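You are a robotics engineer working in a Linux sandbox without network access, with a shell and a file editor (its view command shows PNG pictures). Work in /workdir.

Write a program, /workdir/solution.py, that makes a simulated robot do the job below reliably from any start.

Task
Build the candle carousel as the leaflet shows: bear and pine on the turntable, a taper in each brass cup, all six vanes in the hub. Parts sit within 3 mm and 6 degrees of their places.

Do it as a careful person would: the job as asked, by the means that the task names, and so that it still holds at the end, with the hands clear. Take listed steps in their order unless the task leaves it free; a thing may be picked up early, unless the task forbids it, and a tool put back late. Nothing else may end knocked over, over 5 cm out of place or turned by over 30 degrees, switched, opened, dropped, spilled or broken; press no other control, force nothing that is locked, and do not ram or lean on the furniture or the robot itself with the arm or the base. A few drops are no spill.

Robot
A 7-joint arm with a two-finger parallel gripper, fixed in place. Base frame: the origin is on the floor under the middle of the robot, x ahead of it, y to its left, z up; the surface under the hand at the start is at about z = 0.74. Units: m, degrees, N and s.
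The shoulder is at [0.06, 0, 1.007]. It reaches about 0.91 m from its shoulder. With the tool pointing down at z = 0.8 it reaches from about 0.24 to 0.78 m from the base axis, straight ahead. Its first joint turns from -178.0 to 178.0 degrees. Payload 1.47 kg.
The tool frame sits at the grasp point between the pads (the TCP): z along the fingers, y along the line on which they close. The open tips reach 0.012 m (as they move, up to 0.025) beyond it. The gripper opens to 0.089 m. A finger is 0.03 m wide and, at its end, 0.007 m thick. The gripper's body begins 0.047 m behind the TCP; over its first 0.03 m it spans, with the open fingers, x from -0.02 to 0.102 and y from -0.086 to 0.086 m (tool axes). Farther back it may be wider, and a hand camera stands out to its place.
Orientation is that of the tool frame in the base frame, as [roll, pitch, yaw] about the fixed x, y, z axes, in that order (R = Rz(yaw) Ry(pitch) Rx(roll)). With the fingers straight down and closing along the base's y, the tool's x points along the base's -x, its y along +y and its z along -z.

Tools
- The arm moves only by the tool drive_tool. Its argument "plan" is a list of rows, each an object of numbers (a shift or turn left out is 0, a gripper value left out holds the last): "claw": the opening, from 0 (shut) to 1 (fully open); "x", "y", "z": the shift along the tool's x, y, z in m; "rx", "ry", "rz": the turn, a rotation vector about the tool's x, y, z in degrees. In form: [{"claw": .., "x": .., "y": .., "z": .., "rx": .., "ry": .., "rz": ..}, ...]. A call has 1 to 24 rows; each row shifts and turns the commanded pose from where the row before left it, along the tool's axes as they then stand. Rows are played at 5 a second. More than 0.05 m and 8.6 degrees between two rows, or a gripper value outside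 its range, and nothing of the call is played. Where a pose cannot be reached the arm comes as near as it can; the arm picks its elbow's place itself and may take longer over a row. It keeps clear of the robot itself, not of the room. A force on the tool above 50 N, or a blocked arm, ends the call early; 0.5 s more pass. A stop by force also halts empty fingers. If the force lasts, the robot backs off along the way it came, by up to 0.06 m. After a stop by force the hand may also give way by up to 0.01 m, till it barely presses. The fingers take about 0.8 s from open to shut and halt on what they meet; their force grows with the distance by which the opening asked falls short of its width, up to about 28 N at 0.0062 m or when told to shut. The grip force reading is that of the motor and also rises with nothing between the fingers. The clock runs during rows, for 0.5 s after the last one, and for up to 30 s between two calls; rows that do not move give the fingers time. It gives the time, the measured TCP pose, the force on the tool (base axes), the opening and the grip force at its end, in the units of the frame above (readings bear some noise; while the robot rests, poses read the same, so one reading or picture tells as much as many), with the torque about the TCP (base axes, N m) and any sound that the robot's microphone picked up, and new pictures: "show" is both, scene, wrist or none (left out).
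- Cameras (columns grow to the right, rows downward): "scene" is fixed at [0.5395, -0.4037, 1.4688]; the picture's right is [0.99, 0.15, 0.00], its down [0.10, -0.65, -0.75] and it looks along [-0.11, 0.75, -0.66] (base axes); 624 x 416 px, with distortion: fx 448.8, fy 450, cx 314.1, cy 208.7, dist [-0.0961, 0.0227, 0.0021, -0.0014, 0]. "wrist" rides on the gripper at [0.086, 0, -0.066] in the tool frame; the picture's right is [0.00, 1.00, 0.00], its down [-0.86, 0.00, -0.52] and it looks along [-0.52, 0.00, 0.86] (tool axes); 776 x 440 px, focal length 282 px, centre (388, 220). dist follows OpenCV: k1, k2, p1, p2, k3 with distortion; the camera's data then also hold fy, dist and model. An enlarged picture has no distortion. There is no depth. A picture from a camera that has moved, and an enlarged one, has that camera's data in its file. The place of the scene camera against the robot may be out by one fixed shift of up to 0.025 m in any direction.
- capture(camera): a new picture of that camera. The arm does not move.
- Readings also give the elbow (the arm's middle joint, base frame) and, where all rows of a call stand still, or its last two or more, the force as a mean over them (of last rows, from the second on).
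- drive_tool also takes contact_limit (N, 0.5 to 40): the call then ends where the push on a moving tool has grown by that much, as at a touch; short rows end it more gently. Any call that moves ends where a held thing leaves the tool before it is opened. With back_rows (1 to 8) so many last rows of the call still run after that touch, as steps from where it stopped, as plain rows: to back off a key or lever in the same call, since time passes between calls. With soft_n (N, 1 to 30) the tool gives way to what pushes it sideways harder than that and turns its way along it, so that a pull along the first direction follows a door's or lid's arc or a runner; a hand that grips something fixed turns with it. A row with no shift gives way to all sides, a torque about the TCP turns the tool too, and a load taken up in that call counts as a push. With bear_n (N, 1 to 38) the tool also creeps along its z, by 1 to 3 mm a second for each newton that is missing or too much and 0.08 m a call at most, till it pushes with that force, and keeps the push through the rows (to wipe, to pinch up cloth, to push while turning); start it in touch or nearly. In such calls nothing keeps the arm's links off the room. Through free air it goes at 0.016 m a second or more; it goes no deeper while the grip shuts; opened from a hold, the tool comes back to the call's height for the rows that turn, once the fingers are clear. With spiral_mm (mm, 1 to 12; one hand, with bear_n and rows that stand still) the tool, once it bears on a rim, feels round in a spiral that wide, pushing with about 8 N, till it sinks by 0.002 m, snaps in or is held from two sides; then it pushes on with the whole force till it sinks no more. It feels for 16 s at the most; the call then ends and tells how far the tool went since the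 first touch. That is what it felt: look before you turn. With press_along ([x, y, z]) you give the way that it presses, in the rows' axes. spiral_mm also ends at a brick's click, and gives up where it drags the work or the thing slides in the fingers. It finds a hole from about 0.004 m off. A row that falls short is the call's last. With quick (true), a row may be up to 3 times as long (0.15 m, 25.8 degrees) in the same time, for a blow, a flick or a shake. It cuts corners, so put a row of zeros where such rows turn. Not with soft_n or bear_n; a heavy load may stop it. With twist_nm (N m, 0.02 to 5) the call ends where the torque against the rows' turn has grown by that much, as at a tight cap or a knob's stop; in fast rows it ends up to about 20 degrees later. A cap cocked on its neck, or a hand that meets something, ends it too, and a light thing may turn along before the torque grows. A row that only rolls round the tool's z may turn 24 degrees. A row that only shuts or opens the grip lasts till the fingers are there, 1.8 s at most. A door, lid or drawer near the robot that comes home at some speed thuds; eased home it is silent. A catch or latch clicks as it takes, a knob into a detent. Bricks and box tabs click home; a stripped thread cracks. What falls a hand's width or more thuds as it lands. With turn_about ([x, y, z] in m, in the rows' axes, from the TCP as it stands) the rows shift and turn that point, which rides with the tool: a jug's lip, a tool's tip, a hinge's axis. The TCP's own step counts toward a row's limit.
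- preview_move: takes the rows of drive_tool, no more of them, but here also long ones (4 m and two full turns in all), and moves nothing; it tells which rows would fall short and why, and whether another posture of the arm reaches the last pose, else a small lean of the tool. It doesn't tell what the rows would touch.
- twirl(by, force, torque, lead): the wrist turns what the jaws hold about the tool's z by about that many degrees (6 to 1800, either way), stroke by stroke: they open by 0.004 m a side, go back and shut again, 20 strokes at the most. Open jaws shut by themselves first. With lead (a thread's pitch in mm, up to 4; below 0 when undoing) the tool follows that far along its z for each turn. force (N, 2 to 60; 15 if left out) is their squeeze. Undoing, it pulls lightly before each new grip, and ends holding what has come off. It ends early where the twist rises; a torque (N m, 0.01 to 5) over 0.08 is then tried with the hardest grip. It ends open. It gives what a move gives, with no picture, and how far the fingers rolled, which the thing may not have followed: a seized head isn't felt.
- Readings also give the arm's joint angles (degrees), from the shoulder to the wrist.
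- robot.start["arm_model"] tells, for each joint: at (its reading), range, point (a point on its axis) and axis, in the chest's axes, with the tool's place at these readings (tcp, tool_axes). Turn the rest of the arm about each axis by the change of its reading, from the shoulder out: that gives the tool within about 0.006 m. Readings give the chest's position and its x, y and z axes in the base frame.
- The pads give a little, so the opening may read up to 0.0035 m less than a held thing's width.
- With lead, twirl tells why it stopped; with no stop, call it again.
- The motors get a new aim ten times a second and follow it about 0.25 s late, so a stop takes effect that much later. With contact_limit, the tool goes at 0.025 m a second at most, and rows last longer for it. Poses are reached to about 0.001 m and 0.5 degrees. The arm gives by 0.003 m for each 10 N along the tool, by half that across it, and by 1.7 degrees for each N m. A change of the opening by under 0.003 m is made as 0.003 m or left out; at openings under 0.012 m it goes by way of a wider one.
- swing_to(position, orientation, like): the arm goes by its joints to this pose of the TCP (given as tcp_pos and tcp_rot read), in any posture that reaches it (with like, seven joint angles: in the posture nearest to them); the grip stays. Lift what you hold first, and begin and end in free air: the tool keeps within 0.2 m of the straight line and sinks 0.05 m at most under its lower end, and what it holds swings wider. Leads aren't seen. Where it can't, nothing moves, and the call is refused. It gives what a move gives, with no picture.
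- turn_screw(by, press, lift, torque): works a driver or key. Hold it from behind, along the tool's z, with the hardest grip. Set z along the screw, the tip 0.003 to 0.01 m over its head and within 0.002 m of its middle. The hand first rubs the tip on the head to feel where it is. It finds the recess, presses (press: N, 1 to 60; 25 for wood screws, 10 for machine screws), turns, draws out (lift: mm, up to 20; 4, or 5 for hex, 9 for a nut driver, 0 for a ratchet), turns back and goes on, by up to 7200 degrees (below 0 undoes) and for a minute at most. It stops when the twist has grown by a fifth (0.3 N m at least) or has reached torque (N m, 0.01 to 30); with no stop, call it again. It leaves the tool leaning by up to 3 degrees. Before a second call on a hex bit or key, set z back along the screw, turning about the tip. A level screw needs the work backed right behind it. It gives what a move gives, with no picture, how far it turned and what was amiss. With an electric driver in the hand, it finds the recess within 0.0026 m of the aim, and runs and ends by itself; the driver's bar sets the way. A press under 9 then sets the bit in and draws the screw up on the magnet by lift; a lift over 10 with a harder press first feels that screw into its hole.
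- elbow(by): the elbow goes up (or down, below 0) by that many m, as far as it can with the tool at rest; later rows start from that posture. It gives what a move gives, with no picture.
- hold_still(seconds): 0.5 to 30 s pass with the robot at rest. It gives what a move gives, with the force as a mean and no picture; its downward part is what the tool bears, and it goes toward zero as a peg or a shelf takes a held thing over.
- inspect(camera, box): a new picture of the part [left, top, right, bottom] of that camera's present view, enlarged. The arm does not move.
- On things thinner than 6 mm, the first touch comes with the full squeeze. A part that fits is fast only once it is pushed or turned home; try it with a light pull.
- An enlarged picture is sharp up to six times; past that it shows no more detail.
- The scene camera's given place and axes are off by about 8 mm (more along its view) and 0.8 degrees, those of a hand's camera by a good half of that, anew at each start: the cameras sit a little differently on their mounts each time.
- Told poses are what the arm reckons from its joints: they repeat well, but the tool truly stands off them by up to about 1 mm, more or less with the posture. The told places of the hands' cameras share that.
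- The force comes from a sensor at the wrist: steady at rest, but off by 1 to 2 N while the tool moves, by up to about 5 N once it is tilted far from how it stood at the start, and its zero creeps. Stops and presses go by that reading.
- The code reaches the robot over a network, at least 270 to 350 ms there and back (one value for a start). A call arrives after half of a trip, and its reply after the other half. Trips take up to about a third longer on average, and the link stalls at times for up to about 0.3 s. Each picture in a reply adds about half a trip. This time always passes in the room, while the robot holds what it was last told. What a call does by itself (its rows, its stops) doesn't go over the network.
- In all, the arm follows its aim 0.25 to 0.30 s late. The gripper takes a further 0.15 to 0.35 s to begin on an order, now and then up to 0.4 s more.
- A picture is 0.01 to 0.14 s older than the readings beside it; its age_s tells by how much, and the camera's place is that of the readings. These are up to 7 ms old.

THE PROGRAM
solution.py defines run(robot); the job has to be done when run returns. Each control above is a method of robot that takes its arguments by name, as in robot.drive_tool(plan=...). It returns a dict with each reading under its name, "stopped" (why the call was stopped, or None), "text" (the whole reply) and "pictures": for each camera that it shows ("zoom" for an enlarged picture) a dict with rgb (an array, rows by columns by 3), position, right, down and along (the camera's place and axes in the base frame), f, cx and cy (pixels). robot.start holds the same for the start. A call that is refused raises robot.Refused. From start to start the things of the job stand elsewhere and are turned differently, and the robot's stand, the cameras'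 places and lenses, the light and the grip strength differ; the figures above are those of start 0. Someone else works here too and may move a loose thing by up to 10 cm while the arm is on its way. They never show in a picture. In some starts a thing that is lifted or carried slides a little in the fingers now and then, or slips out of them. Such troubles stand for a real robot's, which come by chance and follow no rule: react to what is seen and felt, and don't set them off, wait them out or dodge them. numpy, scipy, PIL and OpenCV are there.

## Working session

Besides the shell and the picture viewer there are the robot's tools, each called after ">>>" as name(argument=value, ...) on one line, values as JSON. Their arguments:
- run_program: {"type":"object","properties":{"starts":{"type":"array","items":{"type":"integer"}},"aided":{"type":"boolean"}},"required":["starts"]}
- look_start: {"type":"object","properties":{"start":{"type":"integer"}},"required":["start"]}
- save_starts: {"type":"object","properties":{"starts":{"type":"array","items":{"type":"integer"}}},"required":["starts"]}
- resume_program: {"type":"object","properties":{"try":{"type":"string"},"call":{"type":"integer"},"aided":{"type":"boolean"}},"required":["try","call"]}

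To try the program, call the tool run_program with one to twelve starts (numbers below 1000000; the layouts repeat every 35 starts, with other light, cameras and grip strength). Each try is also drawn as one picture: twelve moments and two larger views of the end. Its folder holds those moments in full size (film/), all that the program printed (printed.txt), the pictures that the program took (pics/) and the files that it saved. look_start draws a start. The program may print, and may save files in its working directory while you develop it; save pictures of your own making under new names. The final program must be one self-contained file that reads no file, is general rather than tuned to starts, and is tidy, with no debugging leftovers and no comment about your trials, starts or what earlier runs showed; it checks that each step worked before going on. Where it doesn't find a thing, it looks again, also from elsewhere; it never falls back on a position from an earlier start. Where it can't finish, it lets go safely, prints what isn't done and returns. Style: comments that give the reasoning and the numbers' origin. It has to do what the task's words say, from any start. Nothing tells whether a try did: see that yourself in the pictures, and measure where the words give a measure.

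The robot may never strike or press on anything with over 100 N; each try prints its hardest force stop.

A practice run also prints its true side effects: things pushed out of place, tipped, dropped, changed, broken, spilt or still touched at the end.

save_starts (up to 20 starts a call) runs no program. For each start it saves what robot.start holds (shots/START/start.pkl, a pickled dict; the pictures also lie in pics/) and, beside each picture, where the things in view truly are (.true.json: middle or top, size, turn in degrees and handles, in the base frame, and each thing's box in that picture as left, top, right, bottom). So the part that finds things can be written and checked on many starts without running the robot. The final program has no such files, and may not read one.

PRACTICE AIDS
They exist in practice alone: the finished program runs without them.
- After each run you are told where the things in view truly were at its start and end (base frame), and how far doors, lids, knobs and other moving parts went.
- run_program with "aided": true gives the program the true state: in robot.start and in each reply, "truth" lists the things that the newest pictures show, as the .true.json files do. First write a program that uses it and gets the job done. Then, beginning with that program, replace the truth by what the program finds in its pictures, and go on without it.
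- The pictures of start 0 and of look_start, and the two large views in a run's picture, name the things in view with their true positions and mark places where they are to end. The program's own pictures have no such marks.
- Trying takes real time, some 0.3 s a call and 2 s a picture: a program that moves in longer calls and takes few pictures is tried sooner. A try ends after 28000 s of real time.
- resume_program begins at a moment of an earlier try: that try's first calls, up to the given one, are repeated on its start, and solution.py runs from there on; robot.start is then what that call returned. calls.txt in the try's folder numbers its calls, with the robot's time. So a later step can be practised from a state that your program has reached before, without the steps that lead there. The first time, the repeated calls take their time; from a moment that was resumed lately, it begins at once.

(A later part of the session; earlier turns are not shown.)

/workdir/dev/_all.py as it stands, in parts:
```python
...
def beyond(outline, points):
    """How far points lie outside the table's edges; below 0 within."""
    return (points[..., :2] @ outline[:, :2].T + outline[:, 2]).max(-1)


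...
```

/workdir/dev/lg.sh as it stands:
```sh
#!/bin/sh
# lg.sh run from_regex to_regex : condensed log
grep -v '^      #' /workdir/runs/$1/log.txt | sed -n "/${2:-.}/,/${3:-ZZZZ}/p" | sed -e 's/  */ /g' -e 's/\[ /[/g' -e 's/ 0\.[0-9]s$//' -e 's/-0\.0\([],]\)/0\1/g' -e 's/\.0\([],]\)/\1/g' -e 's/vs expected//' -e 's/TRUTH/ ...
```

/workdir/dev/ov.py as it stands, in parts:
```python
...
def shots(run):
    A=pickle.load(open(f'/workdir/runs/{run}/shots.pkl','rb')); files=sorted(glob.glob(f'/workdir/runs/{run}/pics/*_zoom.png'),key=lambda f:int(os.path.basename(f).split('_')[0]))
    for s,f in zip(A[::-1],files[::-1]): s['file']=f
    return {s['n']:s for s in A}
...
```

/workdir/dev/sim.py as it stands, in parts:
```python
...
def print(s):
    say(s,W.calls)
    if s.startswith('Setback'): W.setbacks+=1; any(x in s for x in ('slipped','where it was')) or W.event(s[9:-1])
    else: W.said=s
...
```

View /workdir/runs/020_start152/film.png

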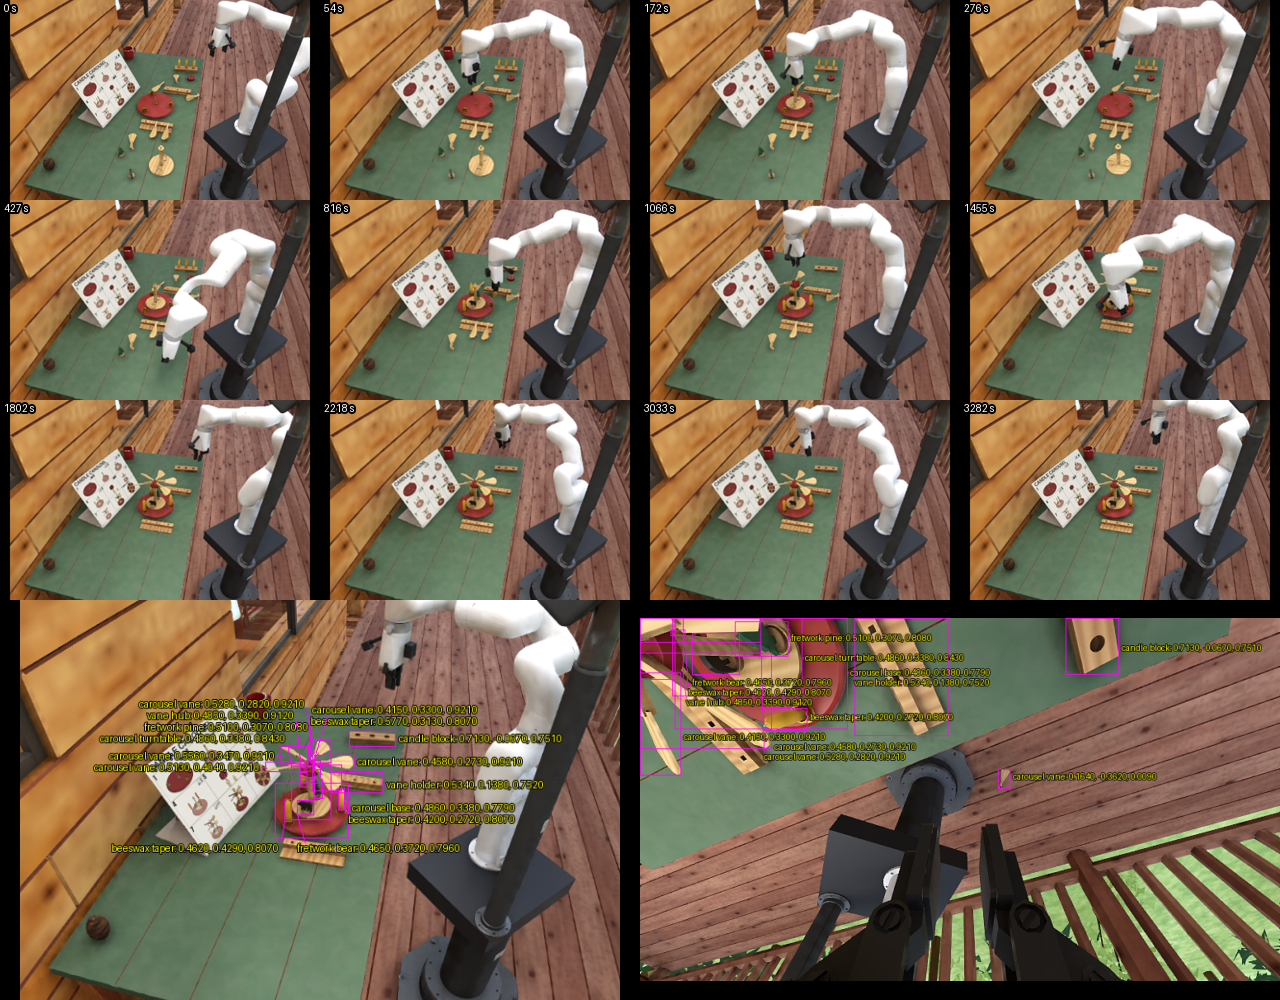

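```bash
cd /workdir; dev/py ov.py 020_start152 2 662 667 667r 672r; dev/py - <<'EOF'
from ov import *
A=shots('020_start152'); s=A[667]
print(s['outline'])
for n,T,p in s['things']: print(n, T[:3,3].round(3), p)
print(s['load'])
print(beyond(s['outline'], np.array([[0.4204,0.0654],[0.427,0.047],[0.427,0.1]])))
EOF
grep -h "slipped\|does not sit" runs/0{17,18,19,20}_*/log.txt | cut -c1-120; grep -l "slipped" runs/0{17,18,19,20}_*/log.txt
```

```text
[[-0.7 -0.7  0.3]
 [ 0.7 -0.7 -0.8]
 [-0.7  0.7 -0.6]
 [ 0.7  0.7 -1.1]]
base [0.5 0.3 0.7] False
vane holder [0.5 0.1 0.7] False
vane holder [0.3 0.4 0.7] False
candle block [ 0.7 -0.1  0.7] False
leaflet [0.7 0.5 0.7] False
turntable [0.5 0.3 0.8] True
bear [0.5 0.4 0.8] True
pine [0.5 0.3 0.8] True
taper [0.5 0.4 0.8] True
taper [0.6 0.3 0.8] True
taper [0.4 0.3 0.8] True
hub [0.5 0.3 0.9] True
vane [0.5 0.4 0.9] True
vane [0.5 0.3 0.9] True
vane [0.5 0.3 0.9] True
vane [0.5 0.3 0.9] True
vane [0.5 0.3 0.9] True
('vane', array([[-1. ,  0. , -0. ,  0. ],
       [-0. , -0.2,  1. , -0. ],
       [ 0. ,  1. ,  0.2,  0. ],
       [ 0. ,  0. ,  0. ,  1. ]]), array([[-1. ,  0. , -0. ,  0. ],
       [-0. , -0.2,  1. , -0. ],
       [ 0. ,  1. ,  0.2,  0. ],
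       [ 0. ,  0. ,  0. ,  1. ]]))
[-0. -0. -0.]
PRINT Setback: the taper does not sit in the fingers as it should. t 909.6 call 494
PRINT Setback: the vane slipped out of the fingers. t 1495.2 call 770
PRINT Setback: the pine does not sit in the fingers as it should. t 412.4 call 214
PRINT Setback: the pine does not sit in the fingers as it should. t 501.5 call 265
PRINT Setback: the pine does not sit in the fingers as it should. t 604.4 call 321
PRINT Setback: the pine does not sit in the fingers as it should. t 694.1 call 373
PRINT Setback: the pine does not sit in the fingers as it should. t 783.1 call 425
PRINT Setback: the pine does not sit in the fingers as it should. t 870.5 call 478
PRINT Setback: the pine does not sit in the fingers as it should. t 971.8 call 533
PRINT Setback: the pine does not sit in the fingers as it should. t 1072.7 call 590
PRINT Setback: the pine does not sit in the fingers as it should. t 1174.4 call 645
PRINT Setback: the pine does not sit in the fingers as it should. t 1274.7 call 699
PRINT Setback: the pine does not sit in the fingers as it should. t 1374.3 call 753
PRINT Setback: the pine does not sit in the fingers as it should. t 325.6 call 159
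PRINT Setback: the pine does not sit in the fingers as it should. t 417.8 call 212
PRINT Setback: the pine does not sit in the fingers as it should. t 511.5 call 264
PRINT Setback: the pine does not sit in the fingers as it should. t 609.7 call 318
PRINT Setback: the pine does not sit in the fingers as it should. t 705.6 call 371
PRINT Setback: the pine does not sit in the fingers as it should. t 810.2 call 428
PRINT Setback: the pine does not sit in the fingers as it should. t 912.2 call 483
PRINT Setback: the pine does not sit in the fingers as it should. t 1004.6 call 536
PRINT Setback: the pine does not sit in the fingers as it should. t 1096.8 call 588
PRINT Setback: the pine does not sit in the fingers as it should. t 1188.3 call 641
PRINT Setback: the pine does not sit in the fingers as it should. t 1281.6 call 694
PRINT Setback: the turntable slipped out of the fingers. t 131.3 call 62
PRINT Setback: the bear slipped out of the fingers. t 266.6 call 131
PRINT Setback: the vane slipped out of the fingers. t 1351.9 call 668
runs/017_start2/log.txt
runs/019_start110/log.txt
runs/019_start127/log.txt
runs/020_start152/log.txt
```

View /workdir/dev/v.jpg

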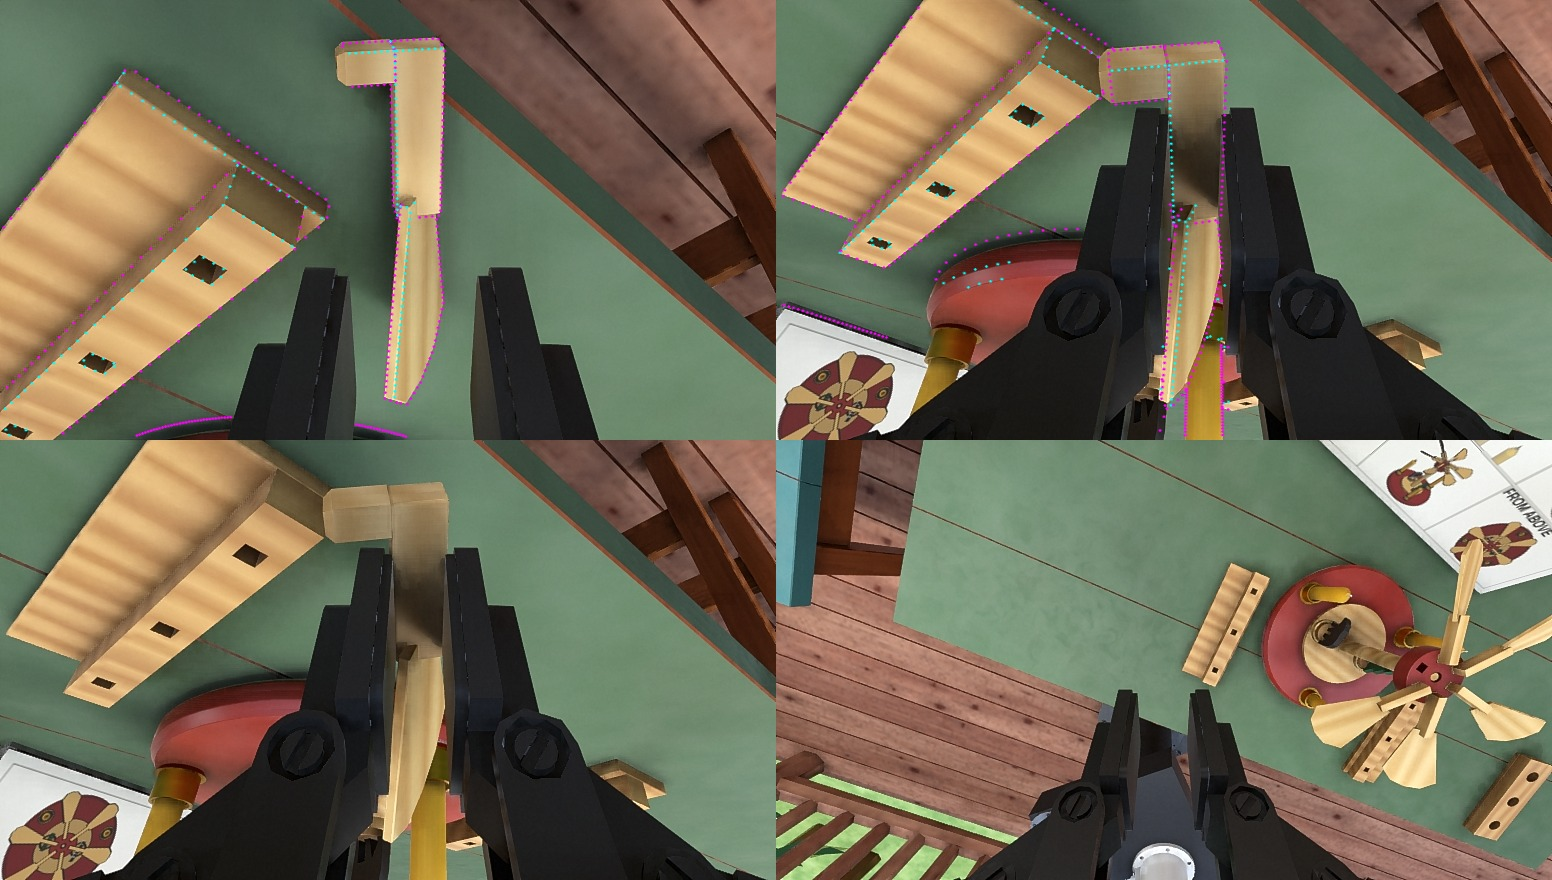

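```bash
cd /workdir; ctx(){ W=170 dev/lg.sh $1 | awk -v pat="$2" -v a=$3 -v b=$4 '$0~pat&&!f{f=NR} {l[NR]=$0} END{for(i=f-a;i<f+b;i++) print l[i]}'; }; ctx 020_start152 "does not go into" 42 3; echo ------; ctx 020_start170 "does not go into" 40 1 | grep -v "^ hold\|^ refit"
```

```text
 plan turntable cost 0.0 0.0s grasp [-0.1,0,161.3] [-179.8,0,-19.9] w9.6 seat [486.5,337.6,768] [0.1,0.1,128.4]
 approach
 find_carousel
 hold turntable s0.74 seen0.71  [0,-0.1,-0.1] [-0.1,-0.1,0] T d[0.8 -0.6 0.3] yaw 1 tilt 0/0
 refit base s0.72 seen0.7/1 moved [0.3 -0.2 -0.1] 0.1deg T d[0.8 -0.7 0.5] yaw -0 tilt 0/0
 hold turntable s0.77 seen0.72  [0,-0.1,-0.1] [-0.1,-0.1,0] T d[0.8 0.3 0.3] yaw 1 tilt 0/0
 refit base s0.78 seen0.7/1 moved [-0.1 -0. -0.1] 0.0deg T d[0.7 -0.7 0.4] yaw -0 tilt 0/0
 hold turntable s0.77 seen0.70  [0,0,-0.1] [-0.1,-0.1,0] T d[0.4 0.5 0.4] yaw 1 tilt 0/0
 refit base s0.79 seen1.5/2 moved [-0.1 0.1 -0. ] 0.0deg T d[0.6 -0.6 0.4] yaw -0 tilt 0/0
 insert
 settled [0.5 -0.6 -0.4] 0.3deg
 lowered: touched True short [0.3 0.4 52.4]
 hold turntable s0.76 seen0.70  [0,0.1,-0.1] [0.2,-0.1,0] T d[0.8 0.4 0.4] yaw 1 tilt 1/0
 refit base s0.80 seen0.8/1 moved [-0.1 -0. 0. ] 0.0deg T d[0.5 -0.6 0.4] yaw -0 tilt 0/0
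 settled [1.3 -0.1 0.3] 0.1deg
 lowered: touched True short [0.1 1. 6.2]
 hold turntable s0.52 seen0.71  [-0.1,0.1,0.3] [0.3,0.2,0.1] T d[0.9 0.4 4.4] yaw 4 tilt 0/0
 refit base s0.83 seen0.8/1 moved [0.1 0.1 0. ] 0.1deg T d[0.6 -0.5 0.4] yaw -0 tilt 0/0
 settled [0.3 -0.2 0.1] 0.4deg
 lowered: touched True short [0.9 0.1 6.2]
 hold turntable s0.52 seen0.71  [0,0.2,0.4] [0.5,0.1,0.1] T d[0.5 0.4 3.7] yaw 4 tilt 0/0
 refit base s0.80 seen0.8/1 moved [0.1 -0. -0.1] 0.0deg T d[0.7 -0.6 0.3] yaw -0 tilt 0/0
 settled [0.2 0.2 0. ] 0.2deg
 lowered: touched True short [0.4 -0.4 55.3]
 hold turntable s0.51 seen0.71  [0,0.2,0.4] [0.6,0,0] T d[0.7 -0.3 3.4] yaw 4 tilt 0/0
 refit base s0.79 seen0.8/1 moved [-0.3 -0.1 -0. ] 0.0deg T d[0.4 -0.6 0.3] yaw -0 tilt 0/0
 settled [0.2 1.2 0.4] 0.3deg
 lowered: touched True short [1.5 -0.3 5.6]
 hold turntable s0.52 seen0.72  [-0.1,0.1,0.5] [0.3,0.4,0] T d[0.9 -0.1 3.6] yaw 4 tilt 0/1
 refit base s0.80 seen0.8/1 moved [0.1 0. -0. ] 0.0deg T d[0.6 -0.6 0.3] yaw -0 tilt 0/0
 settled [0. 0.2 -0. ] 0.2deg
 lowered: touched True short [1.1 -1.1 5.6]
 hold turntable s0.53 seen0.71  [-0.2,0.2,0.4] [0.7,0.7,0.1] T d[0.4 0.5 3.5] yaw 4 tilt 1/1
 refit base s0.81 seen0.7/1 moved [-0.1 0.1 -0. ] 0.0deg T d[0.5 -0.5 0.2] yaw -0 tilt 0/0
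 settled [-0. 0.3 -0.5] 0.1deg
 lowered: touched True short [0.3 0.7 55.5]
 hold turntable s0.53 seen0.71  [-0.2,0.2,0.6] [0.7,0.7,0.1] T d[0.5 0.5 2.9] yaw 4 tilt 0/0
 refit base s0.78 seen0.8/1 moved [0.1 0.1 -0. ] 0.0deg T d[0.6 -0.5 0.2] yaw -0 tilt 0/0
 settled [0.3 0.1 0.1] 0.2deg
 lowered: touched True short [0.3 -0. 55.5]
 hold turntable s0.54 seen0.71  [-0.2,0.2,0.7] [0.6,0.7,0.1] T d[1.1 -0.5 3. ] yaw 4 tilt 0/0
 refit base s0.80 seen0.8/1 moved [0. -0.2 0. ] 0.0deg T d[0.6 -0.7 0.2] yaw -0 tilt 0/0
PRINT Setback: the turntable does not go into its seat. t 249.6 call 119
 plan turntable cost 8.3 0.8s grasp [0.1,0.2,162.1] [179.4,0.7,-19.9] w9.6 TABLE [120,539.9,740] [0,0,-120]
 put_down
------
 find_carousel
 insert
 settled [-0.6 0.3 0.8] 0.5deg
 lowered: touched True short [0.4 0.6 5.8]
 settled [-0.1 0.2 -0.4] 0.4deg
 lowered: touched True short [0.2 0.2 5.1]
 settled [0. 0.2 0.2] 0.3deg
 lowered: touched True short [0.3 0.4 5.8]
 settled [-0.4 -0.7 -0.5] 0.4deg
 lowered: touched True short [0.4 -0.5 55.1]
 settled [-0. -0.3 0.8] 0.5deg
 lowered: touched True short [0.6 -0.2 5.3]
 settled [0.1 -0.1 -0.5] 0.2deg
 lowered: touched True short [0.1 0.4 5.7]
 settled [-0.2 -0. -0.7] 0.3deg
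 lowered: touched True short [0.1 -0. 55.3]
 settled [0.2 -0.1 0.1] 0.3deg
 lowered: touched True short [-0.6 -0.9 55.1]
PRINT Setback: the turntable does not go into its seat. t 307.1 call 136
```

```bash
cd /workdir; cat src/50_vision.py
```

```text
# ---------------------------------------------------------------------------
# Pictures, and fitting a shape's edges to them
# ---------------------------------------------------------------------------

# Each colour's range in log(red / green), log(blue / green) and log(green), counted from the
# table's own green: that takes out the camera's colour cast and most of its exposure.
HUES = {"table": ((-0.13, 0.16), (-0.15, 0.10), (-1.6, 0.8)),
        "wood": ((0.22, 0.75), (-0.52, 0.00), (-1.6, 9)),
        "red": ((0.50, 9), (-0.05, 9), (-9, 9)),
        "amber": ((0.10, 1.10), (-9, -0.45), (-9, 9)),
        "green": ((-9, -0.13), (-9, 0.2), (-9, 0.2)),
        "black": ((0.08, 0.44), (0.00, 0.60), (-9, -0.05)),
        "white": ((0.10, 0.33), (0.07, 0.32), (0.0, 9)),
        "steel": ((-9, 9), (-9, 9), (-9, 9))}
# These show no edge against the black fingers.
DARK = [COLOURS.index("green"), COLOURS.index("black")]
HUE_RANGES = np.array([HUES[name] for name in COLOURS], np.float32)


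def hues(rgb):
    logs = np.log(np.maximum(rgb, 0) + np.float32(6))
    return np.stack([logs[..., 0] - logs[..., 1], logs[..., 2] - logs[..., 1], logs[..., 1]], -1)


class Lens:
    """What is learnt about the hand camera: its true seat, and how it shows the table."""

    def __init__(self):
        self.correction, self.table_hue = np.eye(4), np.zeros(3, np.float32)

    def learn_hue(self, views):
        samples = np.vstack([hues(view.blurred(1.0)[::4, ::4]).reshape(-1, 3) for view in views])
        self.table_hue = np.median(samples[(samples[:, :2] < -0.05).all(1)], axis=0)

    def likeness(self, rgb, colour):
        """From 0 to 1: how well the pixels match the colour (an index, or one for each row)."""
        hue, ranges = hues(rgb) - self.table_hue, HUE_RANGES[colour]
        inside = np.minimum(hue - ranges[..., 0], ranges[..., 1] - hue) / (0.08, 0.08, 0.3)
        return np.clip(inside.min(-1) + 0.5, 0, 1).astype(np.float32)


@functools.lru_cache(64)
def hand_shape(opening_mm):
    """The part of the hand that its camera can see, a little enlarged away from the grip."""
    boxes = hand_boxes(opening_mm * MM)[:6] + MM * np.array([(-0.7, 0, 0), (0.7, 0.7, 0.7)])
    boxes[:, 0, 2] = np.maximum(boxes[:, 0, 2], -70 * MM)
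    boxes[3:5, 0, 1] = min(opening_mm / 2, 8) * MM  # it sees through between the links
    shape = Shape("black")
    for corners in box_corners(boxes):
        shape.add_solid(corners / MM)
    return shape.done(0)


def hidden(points, eye, bodies):
    behind = np.zeros(len(points), bool)
    for shape, T in bodies:
        behind |= shape.hides(apply(inv(T), points), apply(inv(T), eye))
    return behind


class View:
    """One picture of the hand camera. own holds the (shape, pose) of the hand and its load."""

    def __init__(self, picture, opening, lens):
        self.rgb, self.f, self.lens = picture["rgb"], picture["f"], lens
        self.centre = np.array([picture["cx"], picture["cy"]]) - 0.5
        self.size = np.array(self.rgb.shape[1::-1])
        axes = np.transpose([picture["right"], picture["down"], picture["along"]])
        self.told = pose(Rotation.from_matrix(axes).as_matrix(), picture["position"])
        self.tool = self.told @ inv(MOUNT)
        self.own = [(hand_shape(round(opening / MM * 2) / 2), self.tool)]
        self.cache = {}

    @property
    def camera(self):
        return self.told @ self.lens.correction

    def project(self, points):
        """Pixels and depths of points in the base frame."""
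        X = apply(inv(self.camera), points)
        return X[..., :2] / np.maximum(X[..., 2:], 1e-3) * self.f + self.centre, X[..., 2]

    def shows(self, points, border=3):
        pixels, depth = self.project(points)
        return (depth > 0.02) & ((pixels > border) & (pixels < self.size - 1 - border)).all(-1)

    def blurred(self, sigma):
        """Blurred by the nearest power of two; kept as bytes to spare memory."""
        sigma = 2.0 ** round(np.log2(sigma))
        if sigma not in self.cache:
            self.cache[sigma] = cv2.GaussianBlur(self.rgb, (0, 0), 0.8 * sigma)
        return self.cache[sigma].astype(np.float32)

    def colour_map(self, colour):
        if colour not in self.cache:
            likeness = self.lens.likeness(self.blurred(1.0), COLOURS.index(colour))
            self.cache[colour] = (255 * likeness).astype(np.uint8)
        return self.cache[colour]

    def cover(self, bodies):
        """A mask of the pixels that these (shape, pose) pairs take up."""
        mask = np.zeros(self.size[::-1], np.uint8)
        for shape, T in bodies:
            for hull in shape.hulls:
                pixels, depth = self.project(apply(T, hull))
                if depth.min() > 0.005:
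                    cv2.fillConvexPoly(mask, cv2.convexHull(pixels.round().astype(np.int32)), 1)
        return cv2.dilate(mask, np.ones((3, 3), np.uint8))

    def beside_fingers(self, points):
        """Which points show within 5 mm of the fingers, which are 110 mm from the camera."""
        if not len(points):
            return np.zeros(0, bool)
        if "fingers" not in self.cache:
            away = cv2.distanceTransform(1 - self.cover(self.own[:1]), cv2.DIST_L2, 3)
            self.cache["fingers"] = away < self.f * 5 / 110
        return self.cache["fingers"][tuple(self.project(points)[0][:, ::-1].round().astype(int).T)]

    def lines(self, bodies):
        """Sharp edges other than those of the hand and of these (shape, pose) pairs: for each
        of their pixels, that pixel and one a step along the edge (homogeneous)."""
        logs = np.log(self.blurred(1.0) + 20)
        dx, dy = (cv2.Sobel(logs, -1, *order) for order in ((1, 0), (0, 1)))
        # An edge starts at a step of a fifth in brightness, and goes on down to a tenth.
        marks = cv2.Canny((1000 * dx).astype(np.int16), (1000 * dy).astype(np.int16), 300, 600,
                          L2gradient=True)
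        marks[cv2.dilate(self.cover(self.own), np.ones((5, 5))) > 0] = 0
        for shape, T in bodies:
            pixels, depth = self.project(apply(T, shape.edges[:, :6].reshape(-1, 2, 3)))
            cv2.polylines(marks, pixels[depth.min(1) > 0.02].round().astype(np.int32), False, 0, 3)
        rows, columns = np.nonzero(marks)
        normal = np.angle(((dx + 1j * dy)[rows, columns] ** 2).sum(1)) / 2
        pixels = np.c_[columns, rows, np.ones(len(rows))]
        return np.stack([pixels, pixels + np.c_[-np.sin(normal), np.cos(normal), 0 * rows]], 1)

    def hidden(self, points, bodies):
        """Which points lie behind the hand or behind these (shape, pose) pairs."""
        return hidden(points, self.camera[:3, 3], [*self.own, *bodies])


class Edges:
    """Points along a shape's visible edges in one view, each matched to an edge in the picture.

    offset is how far (m, at the point's depth) the picture's edge lies along the normal.
    """

    def __init__(self, shape, T, view, reach, others=(), most=260):
        self.view = view
        self.sample(shape, T, others, most)
        self.count = len(self.points)
        if self.count:
            self.match(reach)

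    def sample(self, shape, T, others, most):
        view, E = self.view, shape.edges
        eye = apply(inv(T), view.camera[:3, 3])
        sight = unit(eye - E[:, :3])
        facing = np.c_[(sight * E[:, 6:9]).sum(1), (sight * E[:, 9:12]).sum(1)]
        (a, depth), (b, far_depth) = (view.project(apply(T, E[:, k:k + 3])) for k in (0, 3))
        outline = (facing[:, 0] > 0) != (facing[:, 1] > 0)
        # A crease counts only where both its faces are some pixels wide.
        crease = (E[:, 14] == 0) & ((facing * E[:, 12:14]).min(1) * view.f > 3.5 * depth)
        framed = ((np.maximum(a, b) > 0) & (np.minimum(a, b) < view.size)).all(1)
        length = np.linalg.norm(b - a, axis=1) * ((outline | crease) & framed)
        ends = np.cumsum(length * (np.minimum(depth, far_depth) > 0.02))
        spacing = max(3.0, ends[-1] / most)
        along = np.arange(spacing / 2, ends[-1], spacing)
        e = np.searchsorted(ends, along)
        own = E[e, 3:6] + (E[e, :3] - E[e, 3:6]) * ((ends[e] - along) / length[e])[:, None]
        points = apply(T, own)
        keep = view.shows(points) & ~shape.hides(own, eye)
        keep[keep] = ~view.hidden(points[keep], others)
        dark = keep & np.isin(E[e, 15], DARK)
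        keep[dark] = ~view.beside_fingers(points[dark])
        e, self.points = e[keep], points[keep]
        self.pixels, self.depth = view.project(self.points)
        self.outline, self.colour = outline[e], E[e, 15].astype(int)
        normal = unit(b - a)[e][:, ::-1] * (1, -1)
        outward = view.project(apply(T, own[keep] + MM * (E[e, 6:9] + E[e, 9:12])))[0] - self.pixels
        self.normal = np.where((normal * outward).sum(1, keepdims=True) < 0, -normal, normal)
        self.share = keep.sum() / max(len(keep), 1)

    def match(self, reach):
        view, rows = self.view, np.arange(self.count)
        scale = self.depth / view.f
        reach = max(reach / np.median(scale), 2.0)
        step = max(0.5, reach / 10)
        ruler, image = np.arange(-16, 17) * step, view.blurred(max(step, 1.0))
        profile = 0
        for aside in (-1.5, 0, 1.5):
            start = self.pixels + self.normal[:, ::-1] * (1, -1) * aside * max(step, 1.0)
            grid = (start[:, None] + self.normal[:, None] * ruler[:, None]).astype(np.float32)
            profile = profile + cv2.remap(image, grid[..., 0], grid[..., 1], cv2.INTER_CUBIC,
                                          borderMode=cv2.BORDER_REPLICATE) / 3
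        slope = np.linalg.norm(profile[:, 4:-2] - profile[:, 2:-4], axis=2)
        before, middle, after = slope[:, :-2], slope[:, 1:-1], slope[:, 2:]
        contrast = middle / min(step, 1.0) / (profile[:, 4:-4].mean(2) + 30)
        strength = contrast ** 2 / (contrast ** 2 + 0.07 ** 2)
        # An outline is best where the part's colour ends; a crease has that colour on both sides.
        own = view.lens.likeness(profile, self.colour[:, None])
        inner, outer = (own[:, :-8] + own[:, 1:-7]) / 2, (own[:, 8:] + own[:, 7:-1]) / 2
        fitting = inner * np.where(self.outline[:, None], 1 - 0.6 * outer, 0.4 + 0.6 * outer)
        merit = ((middle > before) & (middle >= after)) * strength * (0.15 + fitting)
        merit *= np.exp(-0.5 * (ruler[4:-4] / (0.7 * reach)) ** 2)
        best = merit.argmax(1)
        a, b, c = before[rows, best], middle[rows, best], after[rows, best]
        peak = np.clip(0.5 * (a - c) / np.minimum(a - 2 * b + c, -1e-6), -0.5, 0.5)
        self.offset = (ruler[4:-4][best] + peak * step) * scale
        self.quality = (merit.max(1) > 0) * strength[rows, best] * (0.3 + 0.7 * inner[rows, best])
        self.importance = np.where(self.outline, 1.0, 0.4)
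        # What a view can be off by: the model's sizes, the camera's seat, a part of a pixel.
        self.noise = 0.15 * MM + 0.0015 * np.median(self.depth) + 0.3 * np.median(scale)

    def gradient(self):
        """How the offset's aim changes as a point moves (base frame)."""
        slant = (self.normal * (self.pixels - self.view.centre)).sum(1) / self.view.f
        return np.c_[self.normal, -slant] @ self.view.camera[:3, :3].T

    def weight(self):
        """The errors within a view go together, so it counts as a dozen measurements at most."""
        return self.quality * self.importance * 12 / max(self.count, 40) / self.noise ** 2

    def support(self):
        """How much of the edges is borne out by the picture, and how much there is in all."""
        close = np.exp(-0.5 * (self.offset / (0.7 * self.noise)) ** 2)
        part = self.importance * self.share / self.count
        return np.array([(part * close * self.quality).sum(), part.sum()])


def robust_step(J, offset, weight, noise, reach, stiffness, pull):
    """Least squares with a prior; offsets far from the bulk count less in each round."""
    step = np.zeros(J.shape[1])
    for width in (1.0, 0.7, 0.5, 0.35, 0.25):
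        misfit = (offset - J @ step) / np.maximum(width * reach, 0.6 * noise)
        w = weight / (1 + misfit ** 2) ** 2
        step = np.linalg.solve(J.T @ (J * w[:, None]) + stiffness,
                               J.T @ (w * offset) + stiffness @ pull)
    return step


def stiffness_of(sigma, pivot=np.eye(4)):
    """The prior's weights from its spreads, three in mm and three in degrees. These hold at
    and along the pivot, a frame that is given from the thing's origin."""
    spread = np.r_[np.array(sigma[:3]) * MM, np.radians(sigma[3:])]
    carry = np.eye(6)
    carry[:3, 3:] = np.cross(np.eye(3), pivot[:3, 3]).T
    carry = np.kron(np.eye(2), pivot[:3, :3].T) @ carry
    return carry.T @ np.diag(spread ** -2.0) @ carry


def offset_to(T, goal):
    return np.r_[goal[:3, 3] - T[:3, 3], turn_vector(goal[:3, :3] @ T[:3, :3].T)]


# Spreads of a pose's prior: shifts in mm, turns in degrees.
STANDING = (15, 15, 0.6, 0.15, 0.15, 25)
ON_END = (15, 15, 5, 3, 3, 25)
FREE = (15, 15, 12, 30, 30, 30)
IN_SEAT = (2, 2, 2, 3, 3, 4)
UNMOVED = (0.5, 0.5, 0.5, 0.3, 0.3, 0.3)
# How far (mm) edges are looked for in each round of a fit.
FROM_AFAR, NEARBY = (9, 6, 4, 2.5, 1.5, 1), (3, 2, 1.2, 0.8)

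Fit = collections.namedtuple("Fit", "pose support seen")


def fit(shape, prior, views, sigma=STANDING, reaches=FROM_AFAR, others=(), pivot=None):
    """Move the shape till its edges lie on those in the pictures.

    support is the share of its edges that the pictures bear out; seen counts the views,
    each by the share of the edges that it shows.
    """
    T = prior
    stiffness = stiffness_of(sigma, np.eye(4) if pivot is None else shift(*-T[:3, 3]) @ pivot)
    for reach in (*reaches, None):
        found = [Edges(shape, T, view, (reach or 1) * MM, others) for view in views]
        found = [edges for edges in found if edges.count >= 6]
        if not found:
            return Fit(T, 0.0, 0.0)
        if reach is None:
            borne_out, total = sum(edges.support() for edges in found)
            return Fit(T, borne_out / total, sum(edges.share for edges in found))
        G = np.vstack([edges.gradient() for edges in found])
        arm = np.vstack([edges.points for edges in found]) - T[:3, 3]
        T = nudge(T, robust_step(
            np.c_[G, np.cross(arm, G)], np.concatenate([edges.offset for edges in found]),
            np.concatenate([edges.weight() for edges in found]),
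            np.concatenate([np.full(edges.count, edges.noise) for edges in found]),
            reach * MM, stiffness, offset_to(T, prior)))


def calibrate(lens, shape, T, views, others=(), reaches=(12, 12, *FROM_AFAR)):
    """Fit the camera's seat together with a standing thing of known size; gives its pose.

    The seat is given as off by about 5 mm and half a degree. Views with the hand turned
    differently tell it from the thing's place.
    """
    stiffness = stiffness_of(STANDING)
    stiffness = np.block([[stiffness, 0 * stiffness],
                          [0 * stiffness, stiffness_of((6, 6, 6, 0.8, 0.8, 0.8))]])
    prior = T
    for reach in (*reaches, 1):
        found = [Edges(shape, T, view, reach * MM, others, 500) for view in views]
        found = [edges for edges in found if edges.count >= 6]
        if not found:
            break
        rows = []
        for edges in found:
            G, camera = edges.gradient(), edges.view.camera
            seen = G @ camera[:3, :3]
            rows.append(np.c_[G, np.cross(edges.points - T[:3, 3], G), -seen,
                              -np.cross(apply(inv(camera), edges.points), seen)])
        step = robust_step(
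            np.vstack(rows), np.concatenate([edges.offset for edges in found]),
            np.concatenate([4 * edges.weight() for edges in found]),
            np.concatenate([np.full(edges.count, edges.noise) for edges in found]), reach * MM,
            stiffness, np.r_[offset_to(T, prior), -offset_to(np.eye(4), lens.correction)])
        T, lens.correction = nudge(T, step[:6]), lens.correction @ nudge(np.eye(4), step[6:])
    return T


# ---------------------------------------------------------------------------
# Searching the table for a kind of thing
# ---------------------------------------------------------------------------

CELL, STOREY = 3 * MM, 6 * MM


def beyond(outline, points):
    """How far points lie outside the table's edges; below 0 within."""
    return (points[..., :2] @ outline[:, :2].T + outline[:, 2]).max(-1)


def some(rows, count):
    return rows[np.linspace(0, len(rows) - 1, min(len(rows), count)).astype(int)]


Template = collections.namedtuple("Template", "within colours outside rim normals")


@functools.lru_cache(None)
def template(kind, rest):
    """Points on and in the thing with their colours, points just outside its outline from
    above, and points of that outline with the doubled angles of their normals."""
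    shape, T = kind.shape, kind.rests[rest]
    cloud = apply(T, shape.cloud)
    cell = max(CELL, shape.radius / 28)
    index = np.round(cloud[:, :2] / cell).astype(int)
    low = index.min(0) - 4
    top = np.full(index.max(0) - low + 5, -1)
    order = np.argsort(cloud[:, 2])
    top[tuple((index[order] - low).T)] = order
    filled = top >= 0
    inner = ndimage.binary_erosion(ndimage.binary_closing(filled))
    on, deep = some(top[inner & filled], 50), some(np.arange(len(cloud)), 30)
    away, nearest = ndimage.distance_transform_edt(~filled, return_indices=True)
    ring = (away > 1) & (away <= 2)
    outside = np.c_[(np.argwhere(ring) + low) * cell, cloud[top[tuple(nearest[:, ring])], 2]]
    dx, dy = np.gradient(ndimage.gaussian_filter(filled * 1.0, 1.2))
    return Template(np.r_[cloud[on], apply(T, shape.core[deep])], shape.cloud_colours[np.r_[on, deep]],
                    some(outside, 45), some(cloud[top[filled & ~inner]], 70),
                    some(2 * np.arctan2(dy, dx)[filled & ~inner], 70))


class TopView:
    """Several pictures laid onto level planes (storeys) over a square of the table.

    A point of a thing has that thing's colour in every picture, and a point of its outline
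    lies on an edge, so a pose is scored by looking its template up at the points' own heights.
    """

    def __init__(self, views, centre, half):
        self.views, self.low = views, np.array(centre[:2]) - half
        self.count = int(2 * half / CELL)
        self.clear = [1 - view.cover(view.own) for view in views]
        self.lasting = {}
        self.explain([])

    def explain(self, bodies):
        """Name the (shape, pose) pairs that are known, so that they are not found again."""
        self.bodies, self.passing = bodies, {}
        self.covered = [view.cover(bodies) for view in self.views]

    def to_pixels(self, view, storey):
        """The homography from (column, row) of a storey's cells to the view's pixels."""
        M = inv(view.camera) @ shift(*self.low, TABLE + storey * STOREY)
        H = np.array([[view.f, 0, view.centre[0]], [0, view.f, view.centre[1]], [0, 0, 1]])
        return H @ np.c_[M[:3, 1] * CELL, M[:3, 0] * CELL, M[:3, 3]]

    def layer(self, name, storey):
        """The number of pictures that show a cell ("clear"), or the share of them in which it has
        a colour, is "known", or has a colour and is not known ("new" and the colour)."""
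        store = self.passing if name == "known" or name.startswith("new ") else self.lasting
        if (name, storey) not in store:
            total, steps = 0, np.arange(self.count, dtype=np.float32)
            for view, clear, covered in zip(self.views, self.clear, self.covered):
                image = (1 if name == "clear" else covered if name == "known"
                         else view.colour_map(name.split()[-1]) / np.float32(255))
                image = (image * clear * (1 - covered * ("new" in name))).astype(np.float32)
                H = self.to_pixels(view, storey)
                ahead = H[2, 0] * steps + H[2, 1] * steps[:, None] + H[2, 2] > 0.02
                total += ahead * cv2.warpPerspective(image, H, ahead.shape,
                                                     flags=cv2.INTER_LINEAR | cv2.WARP_INVERSE_MAP)
            store[name, storey] = total if name == "clear" else total / self.witnesses(storey)
        return store[name, storey]

    def witnesses(self, storey):
        return np.maximum(self.layer("clear", storey), 1)

    def new_share(self, colour, storey):
        """Like the colour's layer, but pictures with a known thing in the way have no say."""
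        return self.layer("new " + colour, storey) / np.maximum(1 - self.layer("known", storey), 0.3)

    def edge_layer(self, storey):
        """Edges that no known thing explains: complex numbers with their normals' doubled angles."""
        if "lines" not in self.passing:
            self.passing["lines"] = [view.lines(self.bodies) for view in self.views]
        if ("edges", storey) not in self.passing:
            total = 0
            for view, lines in zip(self.views, self.passing["lines"]):
                flat = lines @ np.linalg.inv(self.to_pixels(view, storey)).T
                flat = flat[..., 1::-1] / flat[..., 2:]
                flat = flat[((flat > 0) & (flat < self.count - 1)).all((1, 2))]
                along = (flat[:, 1] - flat[:, 0]) @ (1, 1j)
                grid = np.zeros((self.count, self.count), np.complex64)
                np.add.at(grid, tuple(flat[:, 0].round().astype(int).T), -along ** 2 / np.abs(along))
                # Spread over a cell to each side, a lone line comes to a strength of about 1.
                grid = 2.5 * ndimage.gaussian_filter(grid, 0.9, truncate=2)
                total += grid / np.maximum(np.abs(grid), 1)
            self.passing["edges", storey] = total / self.witnesses(storey)
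        return self.passing["edges", storey]

    def table_outline(self):
        """The four edges of the largest green patch's rectangle, as outward line equations."""
        green = ndimage.binary_opening(self.layer("table", 0) > 0.5, np.ones((3, 3)))
        labels, _ = ndimage.label(ndimage.binary_closing(green, np.ones((5, 5))))
        largest = np.argmax(np.bincount(labels.ravel())[1:]) + 1
        places = np.argwhere(labels == largest) * CELL + self.low
        return ConvexHull(cv2.boxPoints(cv2.minAreaRect(places.astype(np.float32)))).equations

    def strangers(self, outline):
        """Columns of points, 90 mm high, where something unknown stands on the table."""
        odd = np.ones((self.count, self.count), bool)
        for storey in (0, 2):
            odd &= self.layer("table", storey) + self.layer("known", storey) < 0.25
            odd &= self.layer("clear", storey) > 2
        places = np.argwhere(ndimage.binary_opening(odd, np.ones((6, 6)))[::2, ::2])
        places = places * 2 * CELL + self.low
        places = places[beyond(outline, places) < -0.015]
        return np.vstack([level(places, TABLE + z * MM) for z in range(0, 91, 10)])

    def search(self, kind, outline, rests=(0,), heights=(0,), most=6, by_edges=False):
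        """The likeliest poses, best first, with their scores (1 at the most)."""
        finds = []
        for rest, height in itertools.product(rests, heights):
            finds += self.scan(kind, rest, height, outline, most, by_edges)
        kept = []
        for score, T in sorted(finds, key=lambda find: -find[0]):
            if len(kept) < most and not any(alike(kind, T, other, 0.3 * kind.shape.radius, 25)
                                            for _, other in kept):
                kept.append((score, T))
        return kept

    def probes(self, form, height, by_edges):
        """(point, layer, weight) for a template; a complex weight turns with the thing."""
        def storey(point):
            index = round((point[2] + height) / STOREY)
            return index if index <= 8 else index // 3 * 3 + 1

        # One picture that shows another colour clears a cell, hence the powers.
        @functools.lru_cache(None)
        def body(colour, index):
            if by_edges:
                return 0.4 * self.layer(colour, index) ** 2
            return self.new_share(colour, index) ** 2 + 0.3 * self.layer("known", index) ** 4

        main = COLOURS[np.bincount(form.colours).argmax()]
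        beside = functools.lru_cache(None)(lambda index: self.new_share(main, index) ** 4)
        probes = [(point, body(COLOURS[colour], storey(point)), 1 / len(form.within))
                  for point, colour in zip(form.within, form.colours)]
        if by_edges:
            return probes + [(point, self.edge_layer(storey(point)), np.exp(-1j * normal) / len(form.rim))
                             for point, normal in zip(form.rim, form.normals)]
        return probes + [(point, beside(storey(point)), -0.8 / len(form.outside))
                         for point in form.outside]

    def scan(self, kind, rest, height, outline, most, by_edges):
        form = template(kind, rest)
        points, layers, weights = zip(*self.probes(form, height, by_edges))
        points = np.array(points)
        # The thing's middle can only be near cells that suit some of the points around it.
        middle = np.median(form.within, axis=0)
        central = np.argsort(np.linalg.norm(form.within - middle, axis=1))[:8]
        suits = np.mean([layers[k] for k in central], axis=0)
        # The base's middle may be hidden by the turntable.
        suits = ndimage.maximum_filter(suits, 65 if kind is BASE else 7)
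        cells = np.argwhere(suits > (0.2 if by_edges else 0.35))
        stride = 1 + int(kind.shape.radius / 0.11)
        cells = cells[(beyond(outline, cells * CELL + self.low) < 0.02) & (cells % stride == 0).all(1)]
        if not len(cells):
            return []
        flat, finds = cells @ (self.count, 1), []
        for yaw in np.arange(0, 360 if rest else kind.period or 1, 6 if kind.shape.radius > 0.05 else 12):
            hops = np.round(apply(rot("z", yaw), points - middle)[:, :2] / CELL).astype(int)
            spin = np.exp(-2j * np.radians(yaw))
            score = sum((layer.take(flat + hop, mode="clip")
                         * (weight * spin if isinstance(weight, complex) else weight)).real
                        for layer, weight, hop in zip(layers, weights, hops @ (self.count, 1)))
            for _ in range(min(most, 8)):
                cell = cells[score.argmax()]
                finds.append((float(score.max()), shift(*(cell * CELL + self.low), TABLE + height)
                              @ rot("z", yaw) @ shift(*-middle[:2]) @ kind.rests[rest]))
                score[np.abs(cells - cell).max(1) * CELL < 0.4 * kind.shape.radius] = -9
        return [find for find in finds if find[0] > (0.1 if kind is BASE else 0.25)]


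def alike(kind, A, B, distance, angle):
    """Whether two poses agree that closely, allowing for the kind's symmetry."""
    if np.linalg.norm(apply(A, kind.shape.centre) - apply(B, kind.shape.centre)) > distance:
        return False
    change = inv(A) @ B
    spin = wrap(heading(change), kind.period) if kind.period else 0
    return lean(change) < angle and abs(spin) < angle
```

```bash
cd /workdir; cat dev/h6.py | head -40; cat dev/spy.py | head -120
```

```text
# the present check_hold and looks_right / follow_vanes on saved pictures
from h3 import *
class A: pass
R=[]
for d in load():
    v=view_of(d['run'],d); L=Lookout.__new__(Lookout); L.scene=scene_of(d); L.arm=A(); L.arm.pose=v.tool; L.arm.opening=d['opening']; L.arm.wait=lambda:0
    p=L.arm.load=Thing(VANE,d['first']); p.parent=L.arm; L.expected_hold=d['first']
    try: L.check_hold(v)
    except Setback: print('setback',d['run'],d['n']); continue
    c=p.centre; t=truth_of(d,'carousel vane',c)
    if t is None or np.linalg.norm(c-t['centre'])>.03: continue
    R.append(dict(run=d['run'],n=d['n'],hold=d['hold'],fwd=inv(d['first'])[0,0]<0,e=p.pose[:3,:3].T@(c-t['centre']-d['off'])*1e3,tilt=lean(p.pose)-t['tilt'],local=p.local))
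for fwd in (True,False):
    q=[x for x in R if x['fwd']==fwd]; e=np.array([x['e'] for x in q]); ti=np.array([x['tilt'] for x in q]); sc=[]
    for key in {(x['run'],x['hold']) for x in q}:
        N=np.array([apply(x['local'],VANE.nose) for x in q if (x['run'],x['hold'])==key])*1e3
        if len(N)>2: sc+=list(np.linalg.norm(N-np.median(N,0),axis=1))
    print('fwd' if fwd else 'rev',len(q),'bias',np.median(e,0),'|e| p50/90/98',np.percentile(np.abs(e-np.median(e,0)),(50,90,98),axis=0).T.round(1).tolist(),'tilt',np.percentile(np.abs(ti),(50,90,98)),'nose',np.percentile(sc,(50,90,98)))


# ---- development logging ----
import pickle, traceback, time, sys
np.set_printoptions(precision=1,suppress=True,linewidth=200)
LOG=open('log.txt','w',buffering=1); STATE=dict(n=0,clock=0,truth=[],shots=[],depth=0)
def log(*a): LOG.write(' '.join(str(x) for x in a)+'\n')
def eul(T): return Rotation.from_matrix(T[:3,:3]).as_euler('xyz',degrees=True)
def ps(T): return f"{(T[:3,3]*1e3).round(1).tolist()} {eul(T).round(1).tolist()}"
TN={'vane':'carousel vane','candle block':'block','vane holder':'holder'}
def versus(kind,T):
    c=apply(T,kind.shape.centre if kind is not TAPER else (0,0,.0425)); t=[t for t in STATE['truth'] if TN.get(kind.name,kind.name) in t['name']]
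    if not t: return ''
    t=min(t,key=lambda t:np.linalg.norm(c-t['centre']))
    return f"TRUTH d{(c-t['centre'])*1e3} yaw {wrap(heading(T)-t['yaw'],kind.period or 1):.0f} tilt {lean(T):.0f}/{t['tilt']}"
class Spy:
    def __init__(s,robot): s.robot=robot; s.start=robot.start; s.Refused=robot.Refused
    def __getattr__(s,name):
        def call(**kw):
            STATE['n']+=1; n=STATE['n']
            try: r=getattr(s.robot,name)(**kw)
            except s.Refused as e:
                log(f'      #{n} {name} REFUSED {e}'); raise
            if r.get('truth'): STATE['truth']=r['truth']
            if 'tcp_pos' in r:
                STATE['clock']=r['clock']
                log(f"      #{n} {name[:5]} t{r['clock']} n{len(kw.get('plan',[]))} {r['tcp_pos']} {r['tcp_rot']} w{r['width']} F{r['wrist_force']} q{[round(x) for x in r['joint angles']]} {r['text'][:r['text'].find('clock')][:200]!r}"+(f" SOUND {r['text'][r['text'].find('sound'):][:80]!r}" if 'sound' in r['text'] else ''))
            else: log(f"      #{n} {name} {kw.get('box')}")
            return r
        return call
def trace(cls,name,before=None,after=None):
    f=getattr(cls,name)
    def g(self,*a,**k):
        t0=time.process_time(); x=before(self,*a,**k) if before else None
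        r=f(self,*a,**k)
        if after: after(self,r,x,time.process_time()-t0,*a,**k)
        return r
    setattr(cls,name,g)
def dump(): pickle.dump(STATE['shots'],open('shots.pkl','wb'))
def snapshot(self,v,x,dt,*a,**k):
    L=self.arm.load
    STATE['shots'].append(dict(n=STATE['n'],tool=v.tool,opening=self.arm.opening,lens=self.lens.correction,hue=self.lens.table_hue,told=v.told,f=v.f,centre=v.centre,outline=self.scene.outline,strangers=self.scene.strangers,
        things=[(t.kind.name,t.pose,t.parent is not None) for t in self.scene.things],load=L and (L.kind.name,L.local,self.expected_hold),truth=STATE['truth'],joints=self.arm.joints))
trace(Lookout,'picture',after=snapshot)
def refitted(self,F,T0,dt,thing,views):
    log(f"    refit {thing.kind.name} s{F.support:.2f} seen{F.seen:.1f}/{len(views)} moved {(F.pose-T0)[:3,3]*1e3} {gap(F.pose,T0)[1]:.1f}deg",
        f"misfit {thing.misfit(thing.parent.pose@thing.seat)[0]*1e3:.1f}mm {thing.misfit(thing.parent.pose@thing.seat)[1]:.1f}deg" if thing.parent else '',versus(thing.kind,F.pose),f'{dt:.1f}s')
trace(Scene,'refit',lambda s,t,v:t.pose,refitted)
trace(Scene,'reconsider',after=lambda s,F,x,dt,t,f,top:log(f"  reconsider {t.kind.name} {f.support:.2f}->{F.support:.2f} {versus(t.kind,F.pose)} {dt:.0f}s"))
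trace(Scene,'search',lambda s,*a:len(s.things),lambda s,r,n,dt,kind,top,e:log(f"    search {kind.name} effort{e} +{len(s.things)-n} {dt:.0f}s",[ps(t.pose) for t in s.things[n:]]))
def held(self,r,x,dt,view):
    L=self.arm.load; F=fit(L.kind.shape,L.pose,[type('V',(View,),{'__init__':lambda s:s.__dict__.update(view.__dict__,own=view.own[:1])})()],reaches=(),others=self.scene.bodies())
    D=L.local@inv(x); log(f"    hold {L.kind.name} s{F.support:.2f} seen{F.seen:.2f} vs expected {ps(D)} {'SLID' if x is not self.expected_hold else ''} {versus(L.kind,L.pose)}")
trace(Lookout,'check_hold',lambda s,v:s.expected_hold,held)
def planned(self,P,x,dt,part,*a,**k):
    log(f"    plan {part.kind.name} cost {P.cost:.1f} {dt:.1f}s",*(() if P.grasp is None else (f"grasp {ps(P.grasp.tool)} w{P.grasp.width*1e3:.1f}",'seat' if P.goal.home else 'TABLE',ps(P.goal.pose))))
trace(Planner,'plan',after=planned)
trace(Lookout,'calibrate',after=lambda s,r,x,dt,v:log('  calibrated',ps(s.lens.correction),s.scene.one(BASE) and versus(BASE,s.scene.one(BASE).pose)))
trace(Lookout,'calibrate_near',after=lambda s,r,x,dt:log('  calibrated near',ps(s.lens.correction)))
trace(Lookout,'survey',lambda s:log('SURVEY t',STATE['clock']),lambda s,r,x,dt:(dump(),log(f'  surveyed {dt:.0f}s missing',[k.name for k in s.scene.missing()],'strangers',len(s.scene.strangers)//10)))
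trace(Lookout,'audit',lambda s:log('  AUDIT'))
trace(Lookout,'find_carousel',lambda s,c:log('  find_carousel'))
trace(Lookout,'study',lambda s,t:log('  study',t.kind.name,ps(t.pose)))
trace(Builder,'advance',lambda s,k:log('STEP',k.name,'t',STATE['clock'],'call',STATE['n']),lambda s,r,x,dt,k:(dump(),log('  built' if r else '  NOT built',f'{dt:.0f}s cpu')))
for _n in ('take','approach','insert','put_down'): trace(Builder,_n,lambda s,*a,_n=_n:log('  '+_n))
def went(self,r,x,dt,goal,step=0,**k):
    if step==1.5*MM: log(f"  lowered: touched {r} short {(self.pose-goal)[:3,3]*1e3}")
trace(Arm,'move',after=went)
trace(Arm,'settle',after=lambda s,r,x,dt,g:log(f"    settled {(s.pose-g)[:3,3]*1e3} {gap(s.pose,g)[1]:.1f}deg"))
_print=print
def print(*a): log('PRINT',*a,'t',STATE['clock'],'call',STATE['n']); str(a[0]).startswith('Setback') or _print(*a)
_run=run
def run(robot):
    try: _run(Spy(robot))
    except Exception: log(traceback.format_exc()); _print('CRASH',traceback.format_exc()[-300:])
    dump()
```

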